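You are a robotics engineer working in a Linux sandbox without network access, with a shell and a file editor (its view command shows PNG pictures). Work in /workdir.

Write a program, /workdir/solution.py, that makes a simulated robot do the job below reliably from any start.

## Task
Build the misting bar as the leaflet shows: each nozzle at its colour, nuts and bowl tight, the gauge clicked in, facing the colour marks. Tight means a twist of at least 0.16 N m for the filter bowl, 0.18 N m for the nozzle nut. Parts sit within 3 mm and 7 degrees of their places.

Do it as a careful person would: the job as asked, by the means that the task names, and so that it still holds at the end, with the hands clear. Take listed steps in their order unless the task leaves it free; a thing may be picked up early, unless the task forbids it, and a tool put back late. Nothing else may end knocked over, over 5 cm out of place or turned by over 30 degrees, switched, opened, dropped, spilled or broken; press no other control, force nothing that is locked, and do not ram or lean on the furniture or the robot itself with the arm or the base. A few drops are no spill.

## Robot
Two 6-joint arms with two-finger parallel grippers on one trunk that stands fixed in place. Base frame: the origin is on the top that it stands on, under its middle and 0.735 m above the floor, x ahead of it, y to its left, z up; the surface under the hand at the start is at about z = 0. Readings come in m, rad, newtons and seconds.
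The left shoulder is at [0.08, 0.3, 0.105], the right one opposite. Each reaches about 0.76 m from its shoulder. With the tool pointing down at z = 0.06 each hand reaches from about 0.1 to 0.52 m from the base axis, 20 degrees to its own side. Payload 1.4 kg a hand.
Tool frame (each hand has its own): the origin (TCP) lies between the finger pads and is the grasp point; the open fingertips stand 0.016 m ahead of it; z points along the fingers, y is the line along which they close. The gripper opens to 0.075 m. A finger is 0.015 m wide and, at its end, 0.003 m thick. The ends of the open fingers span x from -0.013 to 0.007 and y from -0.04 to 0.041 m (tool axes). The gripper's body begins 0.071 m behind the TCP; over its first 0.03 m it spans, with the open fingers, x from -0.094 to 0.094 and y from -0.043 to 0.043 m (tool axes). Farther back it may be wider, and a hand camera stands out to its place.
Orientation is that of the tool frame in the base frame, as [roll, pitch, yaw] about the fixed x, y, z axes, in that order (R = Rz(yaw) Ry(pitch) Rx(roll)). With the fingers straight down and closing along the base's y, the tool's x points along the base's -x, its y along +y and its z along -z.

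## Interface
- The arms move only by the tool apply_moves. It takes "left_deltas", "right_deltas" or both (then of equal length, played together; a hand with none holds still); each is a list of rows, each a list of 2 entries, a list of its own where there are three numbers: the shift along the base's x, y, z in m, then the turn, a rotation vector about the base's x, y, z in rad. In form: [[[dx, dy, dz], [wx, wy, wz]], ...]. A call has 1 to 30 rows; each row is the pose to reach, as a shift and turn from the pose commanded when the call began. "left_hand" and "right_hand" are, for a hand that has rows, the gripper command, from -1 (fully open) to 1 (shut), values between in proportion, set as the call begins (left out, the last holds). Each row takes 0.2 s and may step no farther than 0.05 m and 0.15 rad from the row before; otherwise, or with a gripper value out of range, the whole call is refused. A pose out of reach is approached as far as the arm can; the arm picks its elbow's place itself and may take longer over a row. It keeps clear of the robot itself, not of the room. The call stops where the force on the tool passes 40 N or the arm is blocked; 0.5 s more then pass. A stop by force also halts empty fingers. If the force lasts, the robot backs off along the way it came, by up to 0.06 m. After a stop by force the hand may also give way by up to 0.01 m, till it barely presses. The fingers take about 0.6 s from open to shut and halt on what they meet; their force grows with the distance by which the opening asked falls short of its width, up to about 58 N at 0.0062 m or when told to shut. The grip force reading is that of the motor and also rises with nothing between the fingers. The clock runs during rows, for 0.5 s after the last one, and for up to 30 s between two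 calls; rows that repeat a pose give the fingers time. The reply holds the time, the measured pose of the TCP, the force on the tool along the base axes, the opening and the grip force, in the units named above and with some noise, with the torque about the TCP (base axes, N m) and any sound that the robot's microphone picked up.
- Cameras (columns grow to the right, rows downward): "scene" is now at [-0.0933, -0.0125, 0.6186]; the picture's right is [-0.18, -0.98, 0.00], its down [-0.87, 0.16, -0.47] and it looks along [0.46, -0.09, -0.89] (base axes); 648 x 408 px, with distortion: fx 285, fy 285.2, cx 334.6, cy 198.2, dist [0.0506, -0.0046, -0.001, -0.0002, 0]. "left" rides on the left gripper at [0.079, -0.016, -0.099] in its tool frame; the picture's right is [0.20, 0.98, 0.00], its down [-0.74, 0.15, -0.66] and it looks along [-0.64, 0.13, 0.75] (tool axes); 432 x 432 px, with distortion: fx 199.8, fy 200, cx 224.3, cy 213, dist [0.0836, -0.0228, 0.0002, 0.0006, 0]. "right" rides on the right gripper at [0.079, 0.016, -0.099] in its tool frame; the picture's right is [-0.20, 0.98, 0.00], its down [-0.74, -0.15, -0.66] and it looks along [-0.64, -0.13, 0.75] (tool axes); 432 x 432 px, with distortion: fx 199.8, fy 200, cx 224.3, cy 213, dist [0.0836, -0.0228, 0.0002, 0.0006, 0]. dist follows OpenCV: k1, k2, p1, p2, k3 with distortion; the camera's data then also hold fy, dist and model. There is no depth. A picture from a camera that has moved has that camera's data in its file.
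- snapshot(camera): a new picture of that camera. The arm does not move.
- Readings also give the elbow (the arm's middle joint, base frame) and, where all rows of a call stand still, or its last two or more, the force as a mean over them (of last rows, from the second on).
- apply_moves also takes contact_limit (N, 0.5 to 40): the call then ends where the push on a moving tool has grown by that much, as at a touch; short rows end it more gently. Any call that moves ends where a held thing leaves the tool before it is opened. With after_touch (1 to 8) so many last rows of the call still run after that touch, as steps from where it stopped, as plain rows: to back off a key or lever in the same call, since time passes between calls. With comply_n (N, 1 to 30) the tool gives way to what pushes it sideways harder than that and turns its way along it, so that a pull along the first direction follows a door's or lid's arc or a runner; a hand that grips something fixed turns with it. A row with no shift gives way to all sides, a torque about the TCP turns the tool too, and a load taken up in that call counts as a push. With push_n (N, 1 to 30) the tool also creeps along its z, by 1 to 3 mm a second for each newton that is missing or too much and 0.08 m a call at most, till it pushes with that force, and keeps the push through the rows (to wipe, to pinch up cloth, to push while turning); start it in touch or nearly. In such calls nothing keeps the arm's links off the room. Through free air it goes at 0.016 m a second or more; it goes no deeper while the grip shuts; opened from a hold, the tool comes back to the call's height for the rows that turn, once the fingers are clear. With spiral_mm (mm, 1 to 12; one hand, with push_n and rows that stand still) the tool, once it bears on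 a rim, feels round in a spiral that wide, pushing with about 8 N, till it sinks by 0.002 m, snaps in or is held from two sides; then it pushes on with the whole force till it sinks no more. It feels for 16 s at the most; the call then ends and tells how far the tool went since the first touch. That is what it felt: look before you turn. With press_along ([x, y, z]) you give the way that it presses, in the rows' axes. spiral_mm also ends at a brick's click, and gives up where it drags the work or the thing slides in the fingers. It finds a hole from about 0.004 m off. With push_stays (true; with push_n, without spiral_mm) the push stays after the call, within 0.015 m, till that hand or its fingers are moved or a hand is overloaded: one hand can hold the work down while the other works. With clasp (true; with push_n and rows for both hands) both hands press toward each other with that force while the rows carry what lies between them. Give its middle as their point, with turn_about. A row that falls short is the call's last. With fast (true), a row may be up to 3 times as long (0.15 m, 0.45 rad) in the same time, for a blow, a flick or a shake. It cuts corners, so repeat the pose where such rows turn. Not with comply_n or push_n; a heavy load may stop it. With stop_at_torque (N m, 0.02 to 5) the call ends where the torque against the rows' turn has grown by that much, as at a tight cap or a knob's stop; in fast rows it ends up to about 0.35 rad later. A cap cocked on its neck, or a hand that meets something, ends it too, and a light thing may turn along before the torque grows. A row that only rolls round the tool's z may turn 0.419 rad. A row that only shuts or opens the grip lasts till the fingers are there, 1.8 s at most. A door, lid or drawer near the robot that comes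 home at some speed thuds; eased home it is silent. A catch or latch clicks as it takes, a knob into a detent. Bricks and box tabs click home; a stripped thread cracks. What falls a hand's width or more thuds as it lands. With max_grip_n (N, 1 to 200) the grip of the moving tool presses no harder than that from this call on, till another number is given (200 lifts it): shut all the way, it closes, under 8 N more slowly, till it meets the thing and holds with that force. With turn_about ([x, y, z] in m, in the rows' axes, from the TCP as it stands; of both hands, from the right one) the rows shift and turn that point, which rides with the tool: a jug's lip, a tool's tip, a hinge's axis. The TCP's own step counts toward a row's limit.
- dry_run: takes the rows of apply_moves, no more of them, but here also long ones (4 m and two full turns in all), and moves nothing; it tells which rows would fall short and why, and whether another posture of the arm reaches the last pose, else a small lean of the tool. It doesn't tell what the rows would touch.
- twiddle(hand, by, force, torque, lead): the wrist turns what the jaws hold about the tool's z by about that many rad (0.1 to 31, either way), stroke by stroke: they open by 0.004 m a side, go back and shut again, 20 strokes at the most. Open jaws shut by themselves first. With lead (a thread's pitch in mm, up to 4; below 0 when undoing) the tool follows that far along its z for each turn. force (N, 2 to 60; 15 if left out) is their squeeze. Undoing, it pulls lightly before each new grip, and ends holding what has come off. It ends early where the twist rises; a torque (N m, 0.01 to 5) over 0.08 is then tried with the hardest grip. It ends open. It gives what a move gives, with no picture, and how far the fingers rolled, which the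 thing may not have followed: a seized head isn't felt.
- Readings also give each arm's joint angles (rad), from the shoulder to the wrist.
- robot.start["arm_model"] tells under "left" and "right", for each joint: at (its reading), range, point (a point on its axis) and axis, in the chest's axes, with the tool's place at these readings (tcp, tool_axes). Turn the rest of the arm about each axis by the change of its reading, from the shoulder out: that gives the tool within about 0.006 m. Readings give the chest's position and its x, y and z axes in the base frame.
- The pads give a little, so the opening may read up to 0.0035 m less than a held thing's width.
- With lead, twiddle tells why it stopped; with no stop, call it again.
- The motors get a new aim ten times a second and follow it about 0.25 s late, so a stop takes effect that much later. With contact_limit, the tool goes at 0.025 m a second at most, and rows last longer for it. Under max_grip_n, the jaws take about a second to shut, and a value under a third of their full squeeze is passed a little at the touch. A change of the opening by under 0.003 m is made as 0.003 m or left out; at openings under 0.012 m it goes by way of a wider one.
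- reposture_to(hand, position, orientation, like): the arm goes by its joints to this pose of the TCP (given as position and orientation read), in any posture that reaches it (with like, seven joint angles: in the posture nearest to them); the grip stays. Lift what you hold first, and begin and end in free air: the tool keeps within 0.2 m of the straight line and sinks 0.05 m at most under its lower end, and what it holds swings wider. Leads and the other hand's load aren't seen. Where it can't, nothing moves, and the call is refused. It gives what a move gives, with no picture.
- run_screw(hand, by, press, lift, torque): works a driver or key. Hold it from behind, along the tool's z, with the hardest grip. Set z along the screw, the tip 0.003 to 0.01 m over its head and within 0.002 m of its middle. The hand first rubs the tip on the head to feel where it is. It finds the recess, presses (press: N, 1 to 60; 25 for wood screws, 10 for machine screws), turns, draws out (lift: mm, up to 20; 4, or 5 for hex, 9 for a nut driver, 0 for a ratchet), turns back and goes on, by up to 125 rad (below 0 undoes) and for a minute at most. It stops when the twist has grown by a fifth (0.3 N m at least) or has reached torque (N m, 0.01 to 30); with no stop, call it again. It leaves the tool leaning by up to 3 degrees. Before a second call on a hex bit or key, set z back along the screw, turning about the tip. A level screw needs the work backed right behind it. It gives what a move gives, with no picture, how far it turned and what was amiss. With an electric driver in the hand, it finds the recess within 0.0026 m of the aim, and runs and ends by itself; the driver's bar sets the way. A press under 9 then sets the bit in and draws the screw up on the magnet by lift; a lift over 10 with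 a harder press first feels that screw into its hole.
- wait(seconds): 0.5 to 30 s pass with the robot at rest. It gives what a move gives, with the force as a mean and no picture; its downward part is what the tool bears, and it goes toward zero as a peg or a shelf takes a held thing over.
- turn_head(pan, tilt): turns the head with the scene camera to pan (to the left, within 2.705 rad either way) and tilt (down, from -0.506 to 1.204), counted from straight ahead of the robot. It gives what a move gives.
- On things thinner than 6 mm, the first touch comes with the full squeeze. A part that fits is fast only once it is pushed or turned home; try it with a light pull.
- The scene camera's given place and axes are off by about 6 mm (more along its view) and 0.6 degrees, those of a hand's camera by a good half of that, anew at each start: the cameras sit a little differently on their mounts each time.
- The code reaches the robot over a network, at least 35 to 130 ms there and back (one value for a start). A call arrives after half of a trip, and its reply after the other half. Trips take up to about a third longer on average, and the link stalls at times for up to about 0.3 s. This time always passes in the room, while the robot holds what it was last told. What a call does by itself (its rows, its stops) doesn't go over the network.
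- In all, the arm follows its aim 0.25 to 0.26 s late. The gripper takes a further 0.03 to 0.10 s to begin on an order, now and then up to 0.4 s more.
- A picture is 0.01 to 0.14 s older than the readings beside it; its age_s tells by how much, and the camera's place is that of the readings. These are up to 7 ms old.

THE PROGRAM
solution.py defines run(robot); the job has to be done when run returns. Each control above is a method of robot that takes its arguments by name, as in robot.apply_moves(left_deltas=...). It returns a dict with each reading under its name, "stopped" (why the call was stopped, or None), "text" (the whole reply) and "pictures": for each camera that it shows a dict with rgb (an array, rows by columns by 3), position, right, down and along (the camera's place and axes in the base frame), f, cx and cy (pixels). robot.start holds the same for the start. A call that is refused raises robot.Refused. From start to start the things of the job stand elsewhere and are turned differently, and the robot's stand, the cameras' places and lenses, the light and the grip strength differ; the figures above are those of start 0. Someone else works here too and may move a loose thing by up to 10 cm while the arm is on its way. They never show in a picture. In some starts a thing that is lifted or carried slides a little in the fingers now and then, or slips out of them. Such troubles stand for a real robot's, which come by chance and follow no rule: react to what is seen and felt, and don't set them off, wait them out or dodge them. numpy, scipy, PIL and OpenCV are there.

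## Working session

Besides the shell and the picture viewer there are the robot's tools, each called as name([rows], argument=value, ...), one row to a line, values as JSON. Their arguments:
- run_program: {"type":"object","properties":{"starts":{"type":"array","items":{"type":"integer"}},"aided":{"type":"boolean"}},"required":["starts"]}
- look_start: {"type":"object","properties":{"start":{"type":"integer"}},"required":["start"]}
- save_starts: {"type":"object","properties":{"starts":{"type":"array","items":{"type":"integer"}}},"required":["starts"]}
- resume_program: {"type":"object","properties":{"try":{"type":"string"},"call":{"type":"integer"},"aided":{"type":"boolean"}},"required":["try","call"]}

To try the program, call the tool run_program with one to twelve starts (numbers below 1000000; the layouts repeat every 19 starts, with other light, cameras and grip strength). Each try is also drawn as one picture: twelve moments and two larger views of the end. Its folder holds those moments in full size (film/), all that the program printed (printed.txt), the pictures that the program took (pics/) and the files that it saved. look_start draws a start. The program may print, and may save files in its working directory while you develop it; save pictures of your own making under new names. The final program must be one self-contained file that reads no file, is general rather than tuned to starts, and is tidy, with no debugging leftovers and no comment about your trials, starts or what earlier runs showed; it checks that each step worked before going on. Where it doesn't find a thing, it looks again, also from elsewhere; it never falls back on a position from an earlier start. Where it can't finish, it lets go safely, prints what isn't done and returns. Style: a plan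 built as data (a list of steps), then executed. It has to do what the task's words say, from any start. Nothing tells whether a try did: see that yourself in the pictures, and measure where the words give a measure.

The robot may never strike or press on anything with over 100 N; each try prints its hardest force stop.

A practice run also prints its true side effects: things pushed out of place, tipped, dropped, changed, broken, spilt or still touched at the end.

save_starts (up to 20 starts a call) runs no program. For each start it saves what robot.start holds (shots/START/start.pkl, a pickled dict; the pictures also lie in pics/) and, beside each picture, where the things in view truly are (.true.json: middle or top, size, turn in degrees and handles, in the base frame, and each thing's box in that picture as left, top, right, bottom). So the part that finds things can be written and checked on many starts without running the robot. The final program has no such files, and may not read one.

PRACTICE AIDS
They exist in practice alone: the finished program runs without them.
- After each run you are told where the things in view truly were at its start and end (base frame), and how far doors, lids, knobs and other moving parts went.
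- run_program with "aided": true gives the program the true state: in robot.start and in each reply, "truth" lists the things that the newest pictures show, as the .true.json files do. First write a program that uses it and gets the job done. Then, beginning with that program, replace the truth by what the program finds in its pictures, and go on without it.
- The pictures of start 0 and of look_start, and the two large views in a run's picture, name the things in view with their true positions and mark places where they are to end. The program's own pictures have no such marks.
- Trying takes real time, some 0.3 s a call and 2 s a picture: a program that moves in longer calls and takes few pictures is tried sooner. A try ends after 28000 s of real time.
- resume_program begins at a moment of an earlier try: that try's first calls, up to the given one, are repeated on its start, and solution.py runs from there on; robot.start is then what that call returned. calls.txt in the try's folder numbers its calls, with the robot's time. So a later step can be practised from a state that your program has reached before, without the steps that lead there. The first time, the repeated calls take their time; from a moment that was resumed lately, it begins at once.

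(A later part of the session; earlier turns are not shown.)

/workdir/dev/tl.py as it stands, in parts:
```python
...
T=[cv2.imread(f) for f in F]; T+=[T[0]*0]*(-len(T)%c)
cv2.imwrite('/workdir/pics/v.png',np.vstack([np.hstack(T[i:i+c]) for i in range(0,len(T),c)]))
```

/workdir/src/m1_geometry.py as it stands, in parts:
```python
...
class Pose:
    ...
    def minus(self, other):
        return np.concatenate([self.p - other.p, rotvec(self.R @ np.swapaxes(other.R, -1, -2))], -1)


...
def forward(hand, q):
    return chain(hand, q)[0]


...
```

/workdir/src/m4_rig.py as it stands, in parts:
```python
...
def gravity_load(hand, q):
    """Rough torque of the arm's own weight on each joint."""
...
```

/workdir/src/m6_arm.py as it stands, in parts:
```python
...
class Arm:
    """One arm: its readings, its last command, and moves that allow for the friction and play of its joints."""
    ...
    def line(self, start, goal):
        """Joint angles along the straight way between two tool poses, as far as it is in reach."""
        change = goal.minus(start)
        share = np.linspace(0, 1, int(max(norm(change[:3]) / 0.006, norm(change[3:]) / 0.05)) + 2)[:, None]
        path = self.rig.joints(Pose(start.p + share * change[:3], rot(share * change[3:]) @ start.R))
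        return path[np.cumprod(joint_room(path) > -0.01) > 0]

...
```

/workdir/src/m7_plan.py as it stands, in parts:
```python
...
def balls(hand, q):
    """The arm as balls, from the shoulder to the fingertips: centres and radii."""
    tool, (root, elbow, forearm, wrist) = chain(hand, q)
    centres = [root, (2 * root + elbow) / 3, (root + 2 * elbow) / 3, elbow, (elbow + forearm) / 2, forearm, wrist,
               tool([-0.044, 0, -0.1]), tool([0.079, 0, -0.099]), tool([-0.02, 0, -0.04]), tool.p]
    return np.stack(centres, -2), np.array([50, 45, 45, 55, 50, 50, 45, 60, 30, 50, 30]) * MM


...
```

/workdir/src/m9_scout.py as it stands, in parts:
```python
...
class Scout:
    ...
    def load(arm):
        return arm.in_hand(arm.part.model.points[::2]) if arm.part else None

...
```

```bash
cd /workdir; cat > dev/b1.py <<'E'
import pickle,numpy as np,sys,glob
sys.path.insert(0,'/workdir/src')
from m7_plan import *
np.set_printoptions(precision=1,suppress=True,linewidth=200)
rows=[]
for f in sorted(glob.glob('/workdir/runs/016_*/rec.pkl')):
    R=pickle.load(open(f,'rb'))
    for hand in ('left','right'):
        r=[x for x in R if x[1]==hand]
        A=np.array([x[2] for x in r]); Q=np.array([x[3] for x in r]); free=forward(hand,Q).p[:,2]>0.05
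        dq=np.diff(Q,axis=0); e=(A-Q)[1:]; e0=A[1:]-Q[:-1]; ok=free[1:]&free[:-1]
        out=[]
        for j in range(6):
            up=ok&(dq[:,j]>0.05); dn=ok&(dq[:,j]<-0.05); still=ok&(abs(e0[:,j])<0.003)&(abs(dq).max(1)<0.08)
            out.append((np.median(e[up,j]),np.median(e[dn,j]),dq[still,j].mean() if still.any() else 0,dq[still,j].std() if still.any() else 0))
        o=np.array(out)*1e3
        if len(r)>150: print(f.split('/')[-2][4:],hand[0],'fric',(o[:,0]-o[:,1])/2,'bias',(o[:,0]+o[:,1])/2,'creep',o[:,2],o[:,3])
        rows.append(np.c_[gravity_load(hand,Q[1:]),dq,e,e0,ok])
D=np.vstack(rows); D=D[D[:,-1]>0]
for j in (1,2,3):
    L=D[:,j]; dq=D[:,6+j]; e=D[:,12+j]
    for lo,hi in zip(np.percentile(L,[0,20,40,60,80]),np.percentile(L,[20,40,60,80,100])):
        k=(L>=lo)&(L<=hi); u=e[k&(dq>0.03)]*1e3; d=e[k&(dq<-0.03)]*1e3; s=k&(abs(D[:,18+j])<0.003)&(abs(D[:,6:12]).max(1)<0.08)
        print('J%d load %.1f..%.1f'%(j+1,lo,hi),'up %.1f dn %.1f'%(np.median(u),np.median(d)),'creep %.2f sd %.2f'%(dq[s].mean()*1e3,dq[s].std()*1e3))
E
python3 dev/b1.py 2>/dev/null
```

```text
start10 r fric [ 7.6 18.5 14.9 16.8 17.6 18. ] bias [-0.6 -8.1 -2.9  2.1 -0.4 -1.8] creep [ 0.2  3.5 -0.2 -1.   0.3  2.8] [1.1 6.8 2.  2.9 1.3 3.1]
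start12 l fric [ 8.7 12.9 17.1 13.5 18.1 15. ] bias [-2.2  3.8 -1.2  0.2 -2.6 -2.9] creep [-0.2  0.4 -0.2 -0.4  0.  -0.2] [1.3 1.6 1.3 1.7 1.7 1.4]
start14 l fric [ 7.1 14.  16.7 13.  14.1 19. ] bias [ 0.   1.2 -0.6 -2.1 -1.1 -1. ] creep [ 0.  -0.2  0.8  0.2  0.2  0.6] [1.1 2.  2.7 2.6 1.9 4.7]
start14 r fric [ 8.6 13.3 16.3 15.6 14.8 16.4] bias [ 0.3  8.1 -3.5  0.1 -1.   5.1] creep [ 0.  -0.5  4.1 -2.  -0.1 -0.6] [1.1 1.  3.5 3.6 1.5 1.7]
start16 l fric [ 7.1 15.5 17.1 13.4 15.9 14.5] bias [-0.6  0.3 -1.2 -1.3 -0.  -0.8] creep [ 0.2  0.1  0.1 -0.1 -0.   0.5] [1.1 1.4 1.9 2.3 1.4 2.4]
start16 r fric [ 6.3 16.  15.4 11.6 12.2 15.9] bias [ 1.4 -0.3  5.  -6.1  2.7 -1.3] creep [-0.   0.8 -2.7  2.4 -0.3  0.7] [1.  2.1 3.3 3.7 1.4 1.2]
start18 l fric [ 7.4 15.5 18.1 16.7 11.8 14.8] bias [-0.5  4.5 -2.2 -1.   2.1 -0.2] creep [0.  0.4 0.  0.2 0.  0.4] [0.8 1.6 2.  2.2 1.4 4.2]
start20 l fric [ 8.1 18.5 16.3 16.2 15.7 16.3] bias [-1.7 -2.6 -0.5 -2.3 -1.3 -2.2] creep [ 0.1  0.3  0.4 -0.2  0.1  0.5] [1.4 1.7 7.5 4.  1.6 1.8]
start20 r fric [ 5.6 15.9 17.7 13.9 13.7 15.8] bias [-1.5  5.3 -3.1 -0.4  1.8 -3.4] creep [ 0.1  0.   0.3 -0.1 -0.   0. ] [1.  1.1 1.8 1.6 0.9 1. ]
start21 l fric [ 7.1 18.2 16.5 17.9 16.  16.9] bias [ 0.3  2.3 -0.9 -0.7  0.9 -3.2] creep [ 0.  -0.1  1.  -0.3  0.8  3. ] [1.1 1.7 3.6 3.1 2.4 9.9]
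start21 r fric [  6.9  18.1   0.9 -26.9  14.3  11.6] bias [-1.3 -8.   8.5 40.4 -4.7 -4.3] creep [ -0.3   0.9   1.3 -16.2   7.8  -4.1] [ 1.5  4.3  5.  24.2 15.  10.4]
start22 l fric [ 5.9 16.3 16.5 18.2 14.8 19.2] bias [-0.6  1.2 -0.2 -2.1 -0.1 -1.8] creep [-0.   0.5 -0.2 -0.   0.1  0.2] [1.1 2.  2.  2.4 1.4 2.3]
start34 l fric [ 6.5 17.8 15.7 13.9 15.7 14.9] bias [ 1.7  1.1 -2.  -1.6 -0.9  0.8] creep [ 0.2 -0.6  0.4 -0.2  0.5  0.2] [1.2 1.3 1.9 1.9 1.8 2.7]
start34 r fric [ 6.  19.  13.1 11.8 14.4 14.4] bias [-0.1 -0.4  2.5 -3.  -0.9  0.9] creep [-0.1 -0.4 -1.2  0.8  0.5 -0.1] [1.  3.5 8.4 4.3 2.3 1.3]
start36 l fric [ 8.5 18.1 16.3 17.  16.4 14.8] bias [-0.2  0.7 -2.  -2.8  0.9 -0.7] creep [-0.   0.3  0.1 -0.7 -0.1  0.7] [1.1 2.  1.3 4.3 1.7 5.2]
start36 r fric [ 7.6 17.6 16.5 14.8 14.  15.8] bias [-0.1 -2.   1.  -3.9 -0.9 -0.2] creep [ 0.2  0.9 -0.3  0.4 -0.1 -0. ] [1.1 3.4 2.  2.4 1.6 1.1]
start5 l fric [ 6.9 13.9 16.5 16.6 18.2 17.7] bias [-1.   1.1  1.1 -2.5  0.3 -0.6] creep [0.2 0.2 0.  0.9 1.5 0. ] [1.3 1.4 1.4 3.1 5.  1.6]
start5 r fric [ 8.6 16.  16.5 15.5 15.  14.2] bias [ 0.3  5.1 -2.5 -1.  -0.2  1.1] creep [ 0.2  0.8  1.5 -0.2 -0.   0.1] [0.6 2.9 4.4 2.9 1.  1.2]
start8 l fric [ 7.1 13.  17.4 15.  18.6 13.9] bias [-0.8  3.3 -0.7 -1.8 -0.1  0.1] creep [-0.1  0.8 -0.3  0.3 -0.2 -0. ] [1.4 3.2 1.9 2.  1.4 0.7]
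start8 r fric [ 7.5 14.9 17.6 14.  15.  16. ] bias [ 0.6  4.5 -4.6  0.9 -0.4 -0.5] creep [0. 0. 0. 0. 0. 0.] [0. 0. 0. 0. 0. 0.]
J2 load -2.4..5.2 up 10.0 dn -10.2 creep 0.72 sd 3.53
J2 load 5.2..7.3 up 15.9 dn -22.8 creep 0.67 sd 3.16
J2 load 7.3..8.8 up 20.0 dn -26.9 creep -0.09 sd 1.84
J2 load 8.8..10.3 up 22.0 dn -31.9 creep -0.18 sd 1.83
J2 load 10.3..12.4 up 21.4 dn -36.4 creep -0.11 sd 3.02
J3 load 1.3..4.8 up 12.5 dn -11.4 creep 0.42 sd 6.60
J3 load 4.8..4.9 up 14.4 dn -18.5 creep 0.28 sd 3.58
J3 load 4.9..5.0 up 16.5 dn -19.1 creep 0.13 sd 4.02
J3 load 5.0..5.2 up 16.1 dn -19.5 creep -0.35 sd 3.22
J3 load 5.2..5.8 up 16.4 dn -20.0 creep 0.68 sd 4.20
J4 load -0.6..0.1 up 12.2 dn -10.8 creep -1.03 sd 6.09
J4 load 0.1..0.1 up 13.1 dn -10.0 creep -0.45 sd 4.65
J4 load 0.1..0.3 up 13.7 dn -14.4 creep -0.27 sd 4.95
J4 load 0.3..0.4 up 13.6 dn -14.8 creep -0.00 sd 5.71
J4 load 0.4..1.2 up 15.5 dn -17.3 creep -2.93 sd 12.49
```

```bash
cd /workdir; cat > dev/rc.py <<'E'
import pickle,numpy as np,sys
sys.path.insert(0,'/workdir/src')
from m7_plan import *
np.set_printoptions(precision=0,suppress=True,linewidth=200)
run,lo,hi=sys.argv[1],int(sys.argv[2]),int(sys.argv[3]); P={}
for c,h,aim,q,F,M,w in pickle.load(open(f'/workdir/runs/{run}/rec.pkl','rb')):
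    if lo<=c<=hi: print(c,h[0],'dq',(q-P.get(h,q))*1e3,'aim-q',(aim-q)*1e3,F,forward(h,q).p*1e3)
    P[h]=q
E
python3 dev/rc.py 016_start36 430 438; python3 dev/rc.py 016_start14 211 223;  g(){ awk -v lo=$2 -v hi=$3 '{n=substr($1,2)+0} n>=lo && n<=hi' runs/016_start$1/log.txt | grep -E "$4" | sed 's/  */ /g; s/\[ /[/g' | cut -c1-150; }; g 36 378 387 'recheck|last|trim'; g 36 430 437 'recheck|last|trim'; g 14 445 455 'recheck|last|trim'; g 14 471 547 '!!!|leg|pick at'| head -8;  python3 dev/rc.py 016_start14 449 453
```

```text
430 l dq [ -887.  -296. -1180.  -296.  -169.   633.] aim-q [ -8. -20.  15. -31. -13.  12.] [ 1. -3.  2.] [399. 266. 561.]
431 r dq [1014.  651.  588.  124. -125. -470.] aim-q [  6.  -5.  44.  -6. -15. -10.] [ 1. -1.  2.] [254.  98.  71.]
433 r dq [  3.  47.  33. -46.  -0.   7.] aim-q [  6.  -6.  49. -40. -17.  19.] [2. 0. 2.] [252.  99.  43.]
435 r dq [ -2.   0.  -0.  -0.  -6. -27.] aim-q [-0. -6.  9. -6. -5.  7.] [-3. -6. -1.] [253.  99.  43.]
436 r dq [  1.   7. -13.  19.  -2.  -3.] aim-q [ -1.  -7.  13. -16.  -4.   3.] [-4. -9. -2.] [252.  98.  44.]
437 r dq [-0. 18. -2.  1.  1.  0.] aim-q [ 0.  1.  2. -1. -1. -0.] [-5. -8. -1.] [252.  97.  36.]
438 r dq [  1.   6. -12.   7.   7.  -1.] aim-q [-1. -6. 12. -7. -7.  1.] [-4. -8. -0.] [253.  98.  37.]
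211 r dq [-423.  -87. -106.  196. -177. -452.] aim-q [ -6.  44. -39.  27. -12. -10.] [-7. -4. -4.] [371. -12. 129.]
213 r dq [ 2. 38. 16. -3.  1. -3.] aim-q [-1. 43. -9.  2.  0.  3.] [-1. -1.  1.] [369. -13. 109.]
214 r dq [ 2. -0. -0. -0.  0. -2.] aim-q [-2.  0.  0.  0. -0.  2.] [2. 3. 2.] [368. -12. 109.]
216 r dq [ -1.  -4.  16. -39.   0. -18.] aim-q [ 1. -3. -8. 11.  1.  5.] [4. 4. 2.] [374.  -9. 107.]
217 r dq [-2. -0.  4. -7. -1. -7.] aim-q [ 2.  0. -4. 11.  1. 11.] [5. 4. 2.] [375.  -9. 106.]
218 r dq [ 1. -1.  8. -6. -2. -3.] aim-q [-1.  1. -8. 14.  2.  7.] [4. 4. 1.] [374.  -8. 105.]
219 r dq [ -1. -23.   5.  -3.  -2.  -1.] aim-q [  1. -15.  -5.   3.   2.   1.] [ 4.  3. -0.] [374.  -9. 113.]
220 r dq [ 2.  0.  1. -1.  1.  1.] aim-q [-2. -0. -1.  1. -1. -1.] [4. 4. 2.] [374.  -8. 113.]
222 r dq [  1.  -0.  20. -11.  -0.  -0.] aim-q [ -0.  26. -14.  10.   1.  -0.] [2. 3. 3.] [372.  -9. 107.]
223 r dq [-1.  1.  1. -1. -1. -0.] aim-q [  1.  43. -15.  11.   2.   0.] [1. 0. 2.] [372. -10. 107.]
[380 747s c79] recheck 1.00 strainer [351.4 219.6 19.2] tip 0 | err [1.4 1.6 -0.8] tilt 0 yaw 81.0 true [350. 218. 20.]
[382 750s c79] last 0.20 strainer [353.3 221.2 19.6] tip 0 | err [3.3 3.2 -0.4] tilt 0 yaw 81.0 true [350. 218. 20.]
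[382 750s c79] trim [0.7 -0.1] [0.7 -0.1]
[387 757s c81] recheck 0.03 strainer [339. 201.2 19.5] tip 0 | err [-1. -2.8 3.5] tilt 76 yaw 123.0 true [340. 204. 16.]
[432 841s c87] recheck 0.00 strainer [244.8 108.7 24. ] tip 0 | err [0.8 2.7 -0. ] tilt 0 yaw -36.0 true [244. 106. 24.]
[434 843s c88] last 0.66 strainer [244.3 107.9 24.6] tip 1 | err [0.3 1.9 0.6] tilt 0 yaw -36.0 true [244. 106. 24.]
[436 850s c88] trim [-1. 0.9] [4, 5] [-1.3 -0.3] [3, 4] [0.1 1.2]
[448 840s c71] recheck 1.00 strainer [217.5 -1.2 16.4] tip 76 | err [0.5 0.8 0.4] tilt 77 yaw 94.0 true [217. -2. 16.]
[450 842s c72] last 0.43 strainer [217.6 -1.8 16.2] tip 76 | err [0.6 0.2 0.2] tilt 77 yaw 94.0 true [217. -2. 16.]
[452 849s c72] trim [3.4 4.3] [3, 5] [1.5 2.2] [3, 5] [1.1 1.6]
[473 887s c77] --- leg right tilt 45 style 2 (0, 0) total 1.6 [0.65 0.17 2.25 0.63 1.07 1.7 ] goal
[481 908s c78] pick at [-3.6 -2.6 4.5] [-1. 0.3 0.1]
[483 910s c78] !!! the fingers missed the strainer
[483 910s c79] --- leg right tilt -40 style 2 (0, 0) total 2.0 [0.86 0.09 2.15 0.64 1. -1.19] goal
[490 928s c79] pick at [-1.1 -0.7 4.5] [3.1 -0.7 1.7]
[492 931s c79] !!! the fingers missed the strainer
[492 931s c80] --- leg right tilt -50 style 1 (0, 0) total 2.0 [0.99 0.11 2.1 0.67 1.22 -1.01] goal
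[498 940s c80] pick at [-1.8 -1.4 4.1] [3.3 0.4 0.3]
449 r dq [-21.  59.  39. -66. -24.  36.] aim-q [-14.  32.  10. -24. -25.  13.] [-1.  0.  2.] [223.   0.  37.]
451 r dq [  2.  -0.  -1. -13.   3. -15.] aim-q [ -4.  -0.   1. -11.  -5.   1.] [-0. -1. -1.] [224.   3.  37.]
452 r dq [ 2. -2.  3. -5.  2.  0.] aim-q [-2.  2. -3. -5. -2.  2.] [1. 0. 0.] [224.   3.  37.]
453 r dq [ 1.  6. -4.  4.  5.  2.] aim-q [-1. 30.  4. -4. -5. -2.] [ 0. -1.  2.] [224.   3.  35.]
```

```bash
cd /workdir; cat > dev/b2.py <<'E'
import pickle,numpy as np,sys,glob
sys.path.insert(0,'/workdir/src')
from m7_plan import *
import matplotlib; matplotlib.use('Agg'); import matplotlib.pyplot as plt
def jac(hand,q):
    T=forward(hand,q+1e-5*np.vstack([np.zeros(6),np.eye(6)])); return np.array([T[i+1].minus(T[0]) for i in range(6)]).T/1e-5
runs=sys.argv[1].split(','); fig,ax=plt.subplots(len(runs),2,figsize=(16,2.1*len(runs)),squeeze=False)
for i,run in enumerate(runs):
    R=pickle.load(open(f'/workdir/runs/{run}/rec.pkl','rb'))
    for k,hand in enumerate(('left','right')):
        r=[x for x in R if x[1]==hand and x[0]<800]
        d=np.array([(x[2]-x[3])+jac(hand,x[3]).T@np.r_[x[4],x[5]]/Arm.STIFFNESS for x in r])*1e3
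        for j in range(6): ax[i,k].plot([x[0] for x in r],d[:,j],'.',ms=3,label=str(j+1))
        ax[i,k].set_ylim(-40,40); ax[i,k].grid(); ax[i,k].set_title(run+hand,fontsize=8,pad=1)
ax[0,0].legend(ncol=6,fontsize=7); plt.tight_layout(); plt.savefig('/workdir/pics/v.png',dpi=90)
E
python3 dev/b2.py 016_start14,016_start36,016_start10,016_start16,016_start34
```

```text
Traceback (most recent call last):
  File "/workdir/dev/b2.py", line 4, in <module>
    import matplotlib; matplotlib.use('Agg'); import matplotlib.pyplot as plt
    ^^^^^^^^^^^^^^^^^
ModuleNotFoundError: No module named 'matplotlib'
```

View /workdir/pics/v.png

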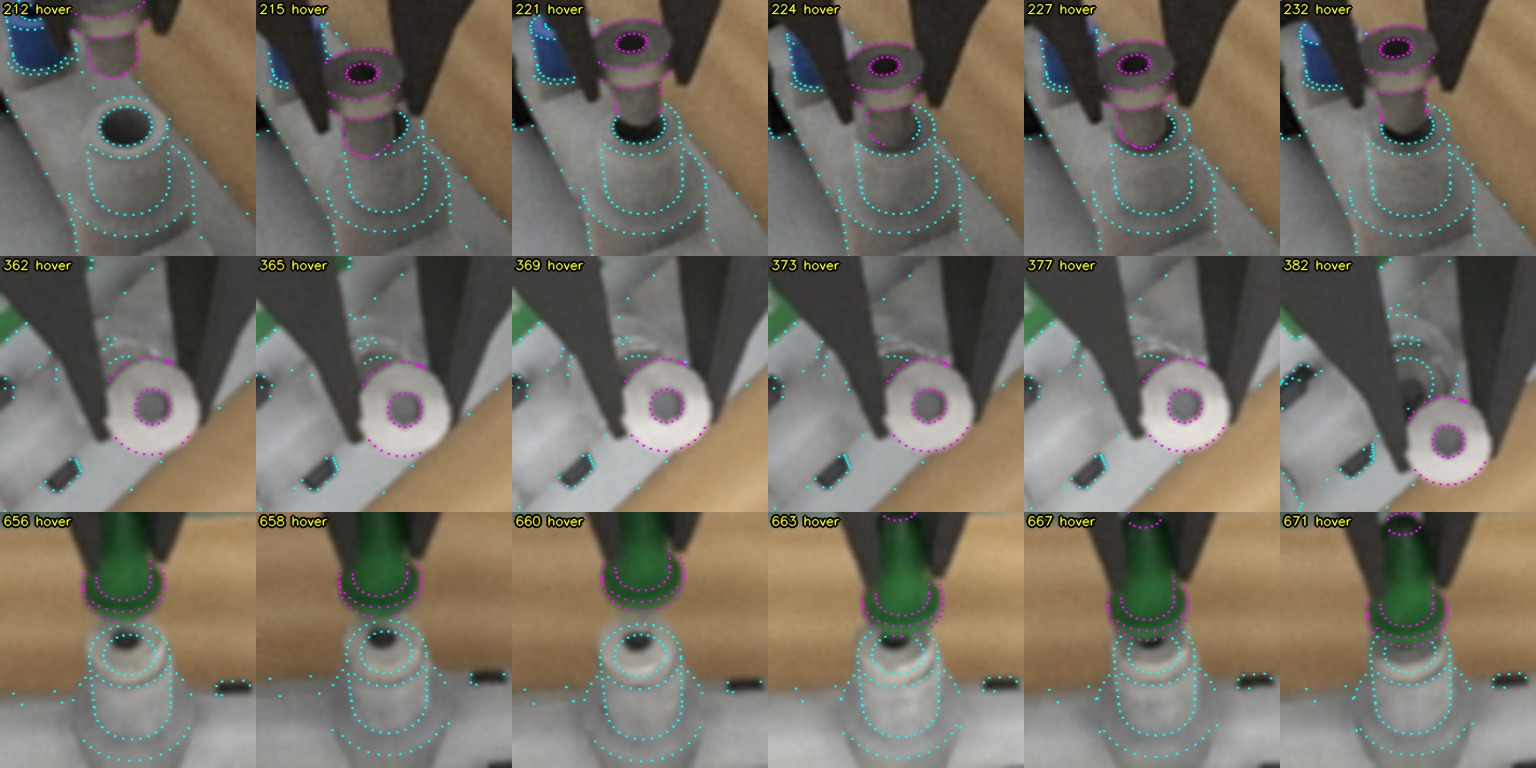

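```bash
cd /workdir; cat > dev/b2.py <<'E'
import pickle,numpy as np,sys,glob
sys.path.insert(0,'/workdir/src')
from m7_plan import *
def jac(hand,q):
    T=forward(hand,q+1e-5*np.vstack([np.zeros(6),np.eye(6)])); return np.array([T[i+1].minus(T[0]) for i in range(6)]).T/1e-5
C=[(255,0,0),(0,160,0),(0,0,255),(0,200,255),(255,0,255),(0,0,0)]
runs=sys.argv[1].split(','); im=np.full((170*len(runs),1400,3),255,np.uint8); N=int(sys.argv[2]) if len(sys.argv)>2 else 700
for i,run in enumerate(runs):
    R=pickle.load(open(f'/workdir/runs/{run}/rec.pkl','rb'))
    for k,hand in enumerate(('left','right')):
        r=[x for x in R if x[1]==hand and x[0]<N]; y0=170*i+85
        for y in (-20,0,20): cv2.line(im,(700*k,y0+2*y),(700*k+690,y0+2*y),(200,200,200),1)
        cv2.putText(im,run+hand,(700*k+5,y0-70),0,.45,(0,0,0),1)
        for x in r:
            d=((x[2]-x[3])+jac(hand,x[3]).T@np.r_[x[4],x[5]]/Arm.STIFFNESS)*1e3
            for j in range(5): cv2.circle(im,(700*k+x[0]*690//N,int(y0-2*np.clip(d[j],-40,40))),1,C[j],-1)
cv2.imwrite('/workdir/pics/v.png',im)
E
python3 dev/b2.py 016_start14,016_start36,016_start10,016_start16,016_start34
```

```text
(no output)
```

View /workdir/pics/v.png

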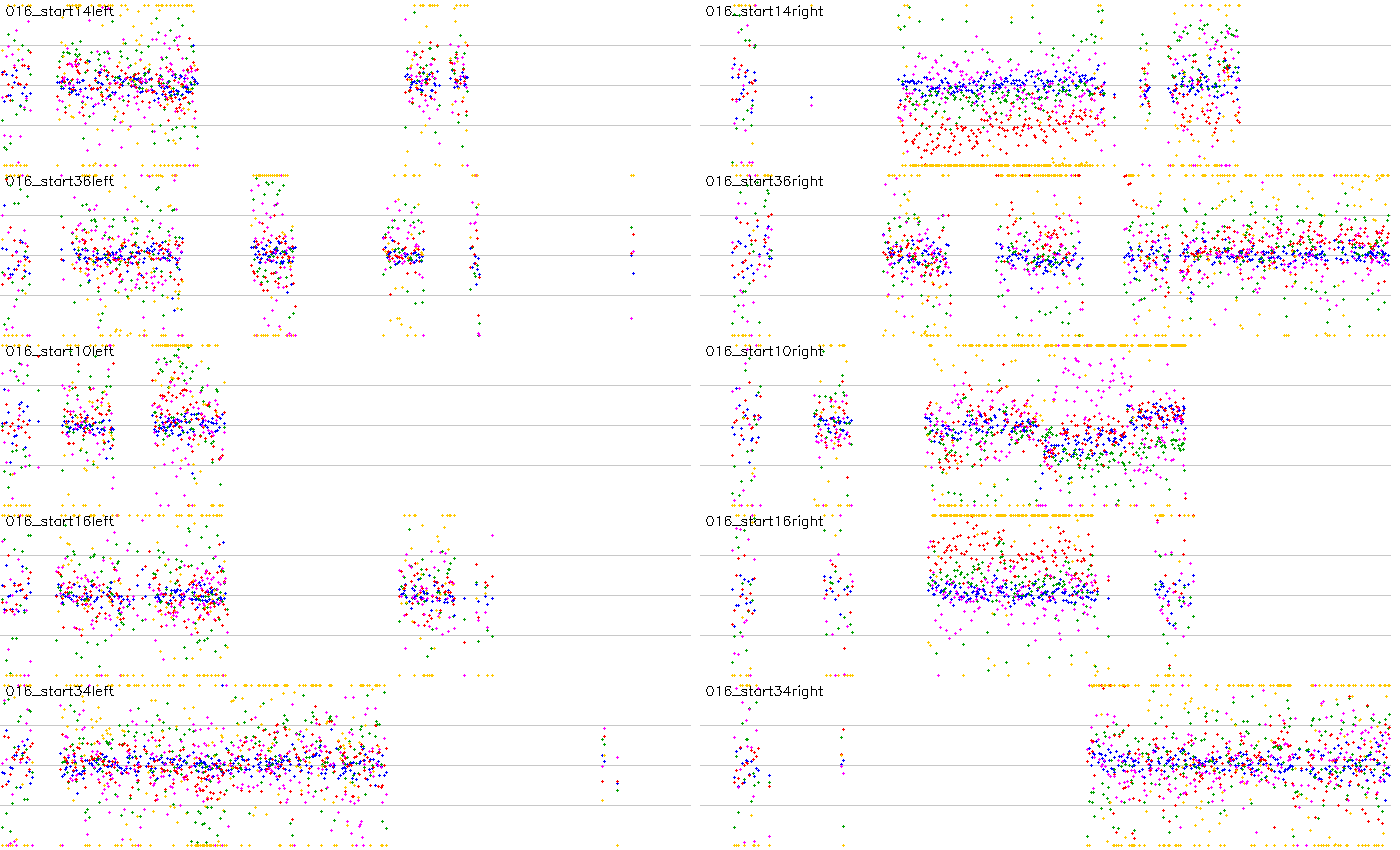

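```bash
cd /workdir; grep -l "keeps its" runs/016_*/printed.txt; for s in 14 16 10 36; do echo "## $s"; grep -n "<" runs/016_start$s/log.txt | grep -v "heard" | cut -c1-220 | head -4; grep -c reposture runs/016_start$s/calls.txt; done; cat > dev/b3.py <<'E'
import pickle,numpy as np,sys,glob
sys.path.insert(0,'/workdir/src')
from m7_plan import *
np.set_printoptions(precision=2,suppress=True,linewidth=200)
def jac(hand,q):
    T=forward(hand,q+1e-5*np.vstack([np.zeros(6),np.eye(6)])); return np.array([T[i+1].minus(T[0]) for i in range(6)]).T/1e-5
for run,hand in (('016_start34','left'),('016_start14','right'),('016_start16','right')):
    r=[x for x in pickle.load(open(f'/workdir/runs/{run}/rec.pkl','rb')) if x[1]==hand and x[0]<600]
    E=np.array([x[2]-x[3] for x in r]); T=np.array([jac(hand,x[3]).T@np.r_[x[4],x[5]] for x in r])
    for j in range(6):
        k=abs(E[:,j])<.05; a,b=np.polyfit(E[k,j],T[k,j],1); print(run,j+1,'slope %.1f off %.2f res %.2f sdT %.2f'%(a,b,np.std(T[k,j]-a*E[k,j]-b),T[k,j].std()))
E
python3 dev/b3.py; python3 dev/rc.py 016_start14 28 60 | grep " r "| head -12
```

```text
## 14
163:[192 412s c47]   <apply_moves> stopped in row 4 (left hand): the torque grew by the amount asked 
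167:[196 421s c47]   <apply_moves> stopped in row 13 (left hand): the torque grew by the amount asked 
3
## 16
195:[223 493s c55]   <apply_moves> stopped in row 22 (left hand): the torque grew by the amount asked 
199:[227 502s c55]   <apply_moves> stopped in row 6 (left hand): the torque grew by the amount asked 
3
## 10
166:[191 431s c46]   <apply_moves> stopped in row 18 (left hand): the torque grew by the amount asked 
170:[195 440s c47]   <apply_moves> stopped in row 8 (left hand): the torque grew by the amount asked 
3
## 36
259:[292 605s c68]   <apply_moves> stopped in row 7 (left hand): the torque grew by the amount asked 
263:[296 611s c68]   <apply_moves> stopped in row 5 (left hand): the torque grew by the amount asked 
410:[446 863s c89]   <apply_moves> stopped in row 4 (right hand): the held thing left the tool 
445:[479 922s c95]   <apply_moves>  the left forearm leant on something, up to 11 N
4
016_start34 1 slope -30.4 off 0.01 res 0.29 sdT 0.31
016_start34 2 slope -8.7 off -0.07 res 0.57 sdT 0.59
016_start34 3 slope -70.6 off 0.06 res 0.73 sdT 1.03
016_start34 4 slope 0.8 off 0.11 res 0.75 sdT 0.75
016_start34 5 slope -2.8 off -0.01 res 0.16 sdT 0.16
016_start34 6 slope -1.9 off -0.01 res 0.11 sdT 0.11
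016_start14 1 slope -30.5 off 0.02 res 0.29 sdT 0.32
016_start14 2 slope -6.7 off -0.20 res 0.52 sdT 0.53
016_start14 3 slope -54.0 off -1.11 res 0.94 sdT 1.07
016_start14 4 slope -4.2 off -0.58 res 0.77 sdT 0.77
016_start14 5 slope 3.1 off -0.01 res 0.14 sdT 0.14
016_start14 6 slope -4.7 off -0.02 res 0.10 sdT 0.10
016_start16 1 slope -34.2 off 0.08 res 0.28 sdT 0.32
016_start16 2 slope -13.4 off 0.17 res 0.70 sdT 0.74
016_start16 3 slope -50.6 off 1.18 res 1.05 sdT 1.21
016_start16 4 slope 19.1 off 0.85 res 0.95 sdT 0.97
016_start16 5 slope -1.1 off -0.01 res 0.13 sdT 0.13
016_start16 6 slope -3.5 off 0.03 res 0.11 sdT 0.11
33 r dq [0. 0. 0. 0. 0. 0.] aim-q [ 11. -32.  19. -18. -13.  20.] [6. 4. 3.] [352. -17. 182.]
35 r dq [-203.  379. -313.  304. -214.  -50.] aim-q [ -8.  21. -18.  14. -18. -12.] [-9. -2. -3.] [394. -51. 127.]
37 r dq [-176. -702. 1076. -718. -179.  749.] aim-q [-12. -18.  11.  -9. -21.  11.] [4. 2. 1.] [332. -99. 124.]
39 r dq [  416.   200.  -439.   302.   456. -1486.] aim-q [  7.  17. -20.  16.  17. -37.] [-4. -4. -3.] [327. -73. 124.]
40 r dq [  348.   186.  -235.    94.   386. -1273.] aim-q [  7.  20. -24.  16.  14. -17.] [-2. -6. -4.] [352.  10. 155.]
42 r dq [-332.   39. -175.  309. -431. -196.] aim-q [ -9.  17. -15.  15. -16. -15.] [-5. -2. -3.] [379. -61. 155.]
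44 r dq [-921. -609.  807.  -96.  194.  291.] aim-q [ -8. -13.  11. -10.  11.  15.] [4. 0. 2.] [ 248. -397.  114.]
46 r dq [ -24.  394. -399.  -37. -191. 2800.] aim-q [ -7.  14. -18.  -8. -16.  17.] [-5.  3. -2.] [ 390. -317.  128.]
48 r dq [1564. -636.  518.   56.  479. -688.] aim-q [  9.  -8.  13.  14.  14. -12.] [2. 2. 3.] [ 125. -162.  116.]
50 r dq [-1477.   908.  -971.   123.  -597. -1748.] aim-q [ -6.  12.  -8.   4. -16. -13.] [-7.  3. -3.] [ 427. -354.  142.]
52 r dq [-916. -530.  558.   20.   60. 1209.] aim-q [-13. -17.  18.  10.   9.  24.] [ 2. -3.  2.] [ 194. -461.  162.]
53 r dq [-745. -429.  452.   10.   36.  989.] aim-q [-10.  -8.  13.  14.  12.  17.] [ 1. -2.  2.] [  94. -433.  123.]
```

```bash
cd /workdir; grep -h "leant\|would meet\|blocked\|force" runs/016_*/log.txt | sed 's/^\[[^]]*\]//; s/[0-9.]\+/N/g' | sort | uniq -c | sort -rn | cut -c1-200 | head; grep -H "leant" runs/016_*/log.txt | cut -c1-130;  grep -c "would meet" runs/016_*/log.txt | grep -v ":0"; g(){ awk -v lo=$2 -v hi=$3 '{n=substr($1,2)+0} n>=lo && n<=hi' runs/016_start$1/log.txt | grep -E "$4" | sed 's/  */ /g; s/\[ /[/g' | cut -c1-170; }; g 36 475 480 'leg|apply'; python3 - <<'E'
import pickle,numpy as np,sys
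sys.path.insert(0,'/workdir/src')
from m7_plan import *
np.set_printoptions(precision=2,suppress=True,linewidth=200)
for run,c0 in (('016_start36',479),('016_start20',523),('016_start18',469)):
    R=pickle.load(open(f'/workdir/runs/{run}/rec.pkl','rb')); last={}
    for x in R:
        if x[0]<=c0: last[x[1]]=x
    l,r=last['left'][3],last['right'][3]; cl,ra=balls('left',l); cr,_=balls('right',r)
    D=norm(cl[:,None]-cr,axis=-1)-ra[:,None]-ra; print(run,l,r,D.min(),np.unravel_index(D.argmin(),D.shape),forward('left',l).p,forward('right',r).p)
print(HOMES)
E
cat dev/ck.py; sed -n 1,12p dev/p3.py | cut -c1-200
```

```text
    156    <apply_moves>  right hand out of reach, approached as far as the arm can: row N (row N: the arm would meet the other arm; short by N m and N rad)
     24    <apply_moves>  the right forearm leant on something, up to N N
     23    <apply_moves>  right hand out of reach, approached as far as the arm can: row N (row N: the arm would meet the other arm; short by N m and N rad) / the right forearm leant on something, up 
     19    <apply_moves>  right hand out of reach, approached as far as the arm can: row N (row N: the arm would meet the robot's body; short by N m and N rad) / the right forearm leant on something, 
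      6    <apply_moves>  the left forearm leant on something, up to N N
runs/016_start20/log.txt:[586 1080s c82]   <apply_moves>  the right forearm leant on something, up to 5 N
runs/016_start20/log.txt:[587 1080s c82]   <apply_moves>  right hand out of reach, approached as far as the arm can: row 1 (row 1:
runs/016_start20/log.txt:[588 1081s c82]   <apply_moves>  the right forearm leant on something, up to 5 N
runs/016_start20/log.txt:[590 1085s c83]   <apply_moves>  the right forearm leant on something, up to 5 N
runs/016_start20/log.txt:[591 1088s c83]   <apply_moves>  the right forearm leant on something, up to 6 N
runs/016_start20/log.txt:[592 1091s c83]   <apply_moves>  the right forearm leant on something, up to 4 N
runs/016_start20/log.txt:[596 1094s c83]   <apply_moves>  right hand out of reach, approached as far as the arm can: row 3 (row 3:
runs/016_start20/log.txt:[597 1098s c83]   <apply_moves>  the right forearm leant on something, up to 8 N
runs/016_start20/log.txt:[598 1101s c83]   <apply_moves>  the right forearm leant on something, up to 9 N
runs/016_start20/log.txt:[599 1102s c83]   <apply_moves>  right hand out of reach, approached as far as the arm can: row 1 (row 1:
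runs/016_start20/log.txt:[600 1102s c83]   <apply_moves>  the right forearm leant on something, up to 8 N
runs/016_start20/log.txt:[602 1104s c83]   <apply_moves>  right hand out of reach, approached as far as the arm can: row 1 (row 1:
runs/016_start20/log.txt:[603 1104s c83]   <apply_moves>  right hand out of reach, approached as far as the arm can: row 1 (row 1:
runs/016_start20/log.txt:[604 1105s c83]   <apply_moves>  right hand out of reach, approached as far as the arm can: row 1 (row 1:
runs/016_start20/log.txt:[605 1106s c83]   <apply_moves>  right hand out of reach, approached as far as the arm can: row 1 (row 1:
runs/016_start20/log.txt:[606 1107s c83]   <apply_moves>  right hand out of reach, approached as far as the arm can: row 1 (row 1:
runs/016_start20/log.txt:[607 1108s c83]   <apply_moves>  right hand out of reach, approached as far as the arm can: row 1 (row 1:
runs/016_start20/log.txt:[608 1108s c83]   <apply_moves>  right hand out of reach, approached as far as the arm can: row 1 (row 1:
runs/016_start20/log.txt:[609 1109s c83]   <apply_moves>  right hand out of reach, approached as far as the arm can: row 1 (row 1:
runs/016_start20/log.txt:[610 1110s c83]   <apply_moves>  right hand out of reach, approached as far as the arm can: row 1 (row 1:
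runs/016_start20/log.txt:[611 1111s c83]   <apply_moves>  right hand out of reach, approached as far as the arm can: row 1 (row 1:
runs/016_start20/log.txt:[612 1112s c83]   <apply_moves>  right hand out of reach, approached as far as the arm can: row 1 (row 1:
runs/016_start20/log.txt:[613 1113s c83]   <apply_moves>  right hand out of reach, approached as far as the arm can: row 1 (row 1:
runs/016_start20/log.txt:[615 1114s c83]   <apply_moves>  right hand out of reach, approached as far as the arm can: row 1 (row 1:
runs/016_start20/log.txt:[616 1114s c83]   <apply_moves>  the right forearm leant on something, up to 7 N
runs/016_start20/log.txt:[618 1116s c84]   <apply_moves>  right hand out of reach, approached as far as the arm can: row 1 (row 1:
runs/016_start20/log.txt:[619 1116s c84]   <apply_moves>  right hand out of reach, approached as far as the arm can: row 1 (row 1:
runs/016_start20/log.txt:[620 1117s c84]   <apply_moves>  right hand out of reach, approached as far as the arm can: row 1 (row 1:
runs/016_start20/log.txt:[621 1118s c84]   <apply_moves>  right hand out of reach, approached as far as the arm can: row 1 (row 1:
runs/016_start20/log.txt:[622 1119s c84]   <apply_moves>  the right forearm leant on something, up to 6 N
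runs/016_start20/log.txt:[624 1120s c84]   <apply_moves>  right hand out of reach, approached as far as the arm can: row 1 (row 1:
runs/016_start20/log.txt:[625 1123s c84]   <apply_moves>  the right forearm leant on something, up to 9 N
runs/016_start20/log.txt:[626 1127s c84]   <apply_moves>  the right forearm leant on something, up to 5 N
runs/016_start20/log.txt:[627 1128s c84]   <apply_moves>  right hand out of reach, approached as far as the arm can: row 1 (row 1:
runs/016_start20/log.txt:[628 1128s c84]   <apply_moves>  the right forearm leant on something, up to 6 N
runs/016_start20/log.txt:[630 1130s c84]   <apply_moves>  right hand out of reach, approached as far as the arm can: row 3 (row 3:
runs/016_start21/log.txt:[633 1263s c102]   <apply_moves>  the right forearm leant on something, up to 25 N
runs/016_start21/log.txt:[634 1264s c102]   <apply_moves>  right hand out of reach, approached as far as the arm can: row 3 (row 3
runs/016_start21/log.txt:[635 1265s c102]   <apply_moves>  right hand out of reach, approached as far as the arm can: row 1 (row 1
runs/016_start21/log.txt:[636 1266s c102]   <apply_moves>  right hand out of reach, approached as far as the arm can: row 1 (row 1
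runs/016_start21/log.txt:[637 1267s c102]   <apply_moves>  the right forearm leant on something, up to 20 N
runs/016_start21/log.txt:[639 1268s c102]   <apply_moves>  right hand out of reach, approached as far as the arm can: row 2 (row 2
runs/016_start21/log.txt:[640 1269s c102]   <apply_moves>  right hand out of reach, approached as far as the arm can: row 1 (row 1
runs/016_start21/log.txt:[641 1270s c102]   <apply_moves>  right hand out of reach, approached as far as the arm can: row 1 (row 1
runs/016_start21/log.txt:[642 1270s c102]   <apply_moves>  right hand out of reach, approached as far as the arm can: row 1 (row 1
runs/016_start21/log.txt:[643 1271s c102]   <apply_moves>  right hand out of reach, approached as far as the arm can: row 1 (row 1
runs/016_start21/log.txt:[644 1272s c102]   <apply_moves>  right hand out of reach, approached as far as the arm can: row 1 (row 1
runs/016_start21/log.txt:[645 1273s c102]   <apply_moves>  right hand out of reach, approached as far as the arm can: row 1 (row 1
runs/016_start21/log.txt:[646 1274s c102]   <apply_moves>  right hand out of reach, approached as far as the arm can: row 1 (row 1
runs/016_start21/log.txt:[647 1274s c102]   <apply_moves>  right hand out of reach, approached as far as the arm can: row 1 (row 1
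runs/016_start21/log.txt:[648 1275s c102]   <apply_moves>  right hand out of reach, approached as far as the arm can: row 1 (row 1
runs/016_start21/log.txt:[649 1276s c102]   <apply_moves>  right hand out of reach, approached as far as the arm can: row 1 (row 1
runs/016_start21/log.txt:[650 1277s c102]   <apply_moves>  right hand out of reach, approached as far as the arm can: row 1 (row 1
runs/016_start21/log.txt:[652 1278s c103]   <apply_moves>  right hand out of reach, approached as far as the arm can: row 1 (row 1
runs/016_start21/log.txt:[653 1279s c103]   <apply_moves>  the right forearm leant on something, up to 19 N
runs/016_start21/log.txt:[655 1283s c103]   <apply_moves>  the right forearm leant on something, up to 20 N
runs/016_start21/log.txt:[656 1286s c103]   <apply_moves>  the right forearm leant on something, up to 20 N
runs/016_start21/log.txt:[657 1289s c103]   <apply_moves>  the right forearm leant on something, up to 20 N
runs/016_start21/log.txt:[658 1290s c103]   <apply_moves>  right hand out of reach, approached as far as the arm can: row 1 (row 1
runs/016_start21/log.txt:[659 1291s c103]   <apply_moves>  right hand out of reach, approached as far as the arm can: row 1 (row 1
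runs/016_start21/log.txt:[661 1295s c104]   <apply_moves>  the right forearm leant on something, up to 16 N
runs/016_start21/log.txt:[662 1298s c104]   <apply_moves>  the right forearm leant on something, up to 14 N
runs/016_start21/log.txt:[663 1301s c104]   <apply_moves>  the right forearm leant on something, up to 13 N
runs/016_start21/log.txt:[664 1302s c104]   <apply_moves>  right hand out of reach, approached as far as the arm can: row 1 (row 1
runs/016_start21/log.txt:[665 1303s c104]   <apply_moves>  the right forearm leant on something, up to 13 N
runs/016_start21/log.txt:[667 1305s c105]   <apply_moves>  the right forearm leant on something, up to 11 N
runs/016_start36/log.txt:[479 922s c95]   <apply_moves>  the left forearm leant on something, up to 11 N
runs/016_start36/log.txt:[481 925s c95]   <apply_moves>  the left forearm leant on something, up to 12 N
runs/016_start36/log.txt:[482 928s c95]   <apply_moves>  the left forearm leant on something, up to 9 N
runs/016_start36/log.txt:[483 929s c95]   <apply_moves>  the left forearm leant on something, up to 13 N
runs/016_start36/log.txt:[484 930s c95]   <apply_moves>  the left forearm leant on something, up to 14 N
runs/016_start36/log.txt:[485 932s c95]   <apply_moves>  the left forearm leant on something, up to 7 N
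runs/016_start20/log.txt:179
runs/016_start21/log.txt:19
[475 908s c94] --- leg left tilt 50 style 3 (0, 0) total 2.1 [0.74 0.29 2.05 0.92 2.05 -1.3 ] goal
[479 922s c95] <apply_moves> the left forearm leant on something, up to 11 N
016_start36 [ 0.75  0.33  1.99  0.98  2.07 -1.24] [ 0.1  -0.01  0.59  1.    1.59  0.  ] 0.3424078515562512 (np.int64(5), np.int64(1)) [0.34 0.2  0.04] [ 0.4  -0.27  0.56]
016_start20 [-0.26 -0.    0.6   1.01  1.55 -0.01] [ 1.5   0.81  1.25  1.02  2.35 -1.64] 0.04988806663508617 (np.int64(0), np.int64(7)) [0.39 0.39 0.55] [0.24 0.16 0.06]
016_start18 [ 0.1   0.    0.62  0.99  1.58 -0.  ] [ 1.34  0.46  1.63  0.33  1.51 -0.09] 0.04391107559520552 (np.int64(0), np.int64(9)) [0.41 0.27 0.55] [0.17 0.19 0.06]
[[ 0.1   0.    0.6   1.    1.57  0.  ]
 [-0.25  0.    0.6   1.    1.57  0.  ]
 [-0.6   0.    0.6   1.    1.57  0.  ]
 [ 0.4   0.    0.6   1.    1.57  0.  ]]
# load a checkpoint offline
import os; os.environ['OMP_NUM_THREADS']='1'
import sys,glob,time,types; sys.path.insert(0,'/workdir/src')
from mb_job import *
def load(run,call=None):
    F=sorted(glob.glob(f'/workdir/runs/{run}/ckpt/*.pkl')); f=F[-1] if call is None else [x for x in F if int(x[-8:-4])<=call][-1]
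    S.robot=None; return restore(f)
import sys; sys.path.insert(0,'/workdir/dev'); from p1 import *
import collections
def why(b,pl,part):
    st=Station(part.pose); T=b.terrain(part); G=grasps_of(part.kind); tools=pl.spins(part.kind,part.pose)[:,None]@G.tool
    tilt=np.broadcast_to(G.tilt,tools.p.shape[:2]).ravel(); W=np.broadcast_to(G.width,tools.p.shape[:2]).ravel(); tools=Pose(tools.p.reshape(-1,3),tools.R.reshape(-1,3,3))
    ok=(tools.axis[:,2]<-.25)&(abs(tools.R[:,2,1])<.65); tools,tilt,W=tools[ok],tilt[ok],W[ok]
    for arm in pl.arms:
        q=arm.rig.joints(tools); l=arm.rig.joints(tools.shifted(.02*Z)); reach=np.minimum(joint_room(q),joint_room(l)+.04); i=np.flatnonzero(reach>-.03)
        if not len(i): print('  ',arm.hand,'no reach'); continue
        r=l[i]-np.outer(.02/norm((tools.p[i]-shoulder(arm.hand))[:,:2],axis=1),SHOULDER)
        M=np.c_[reach[i]*100,pl.hand_room(arm,q[i],W[0]+.013,T)*1e3,np.array([pl.body_room(arm,a,T) for a in (q[i],l[i],r)]).T*1e3,np.array([self_room(arm.hand,a) for a in (q[i],l[i],r)]).T*1e3]
        sc=np.minimum(M[:,0]-4,M[:,1:5].min(1)+2)
```

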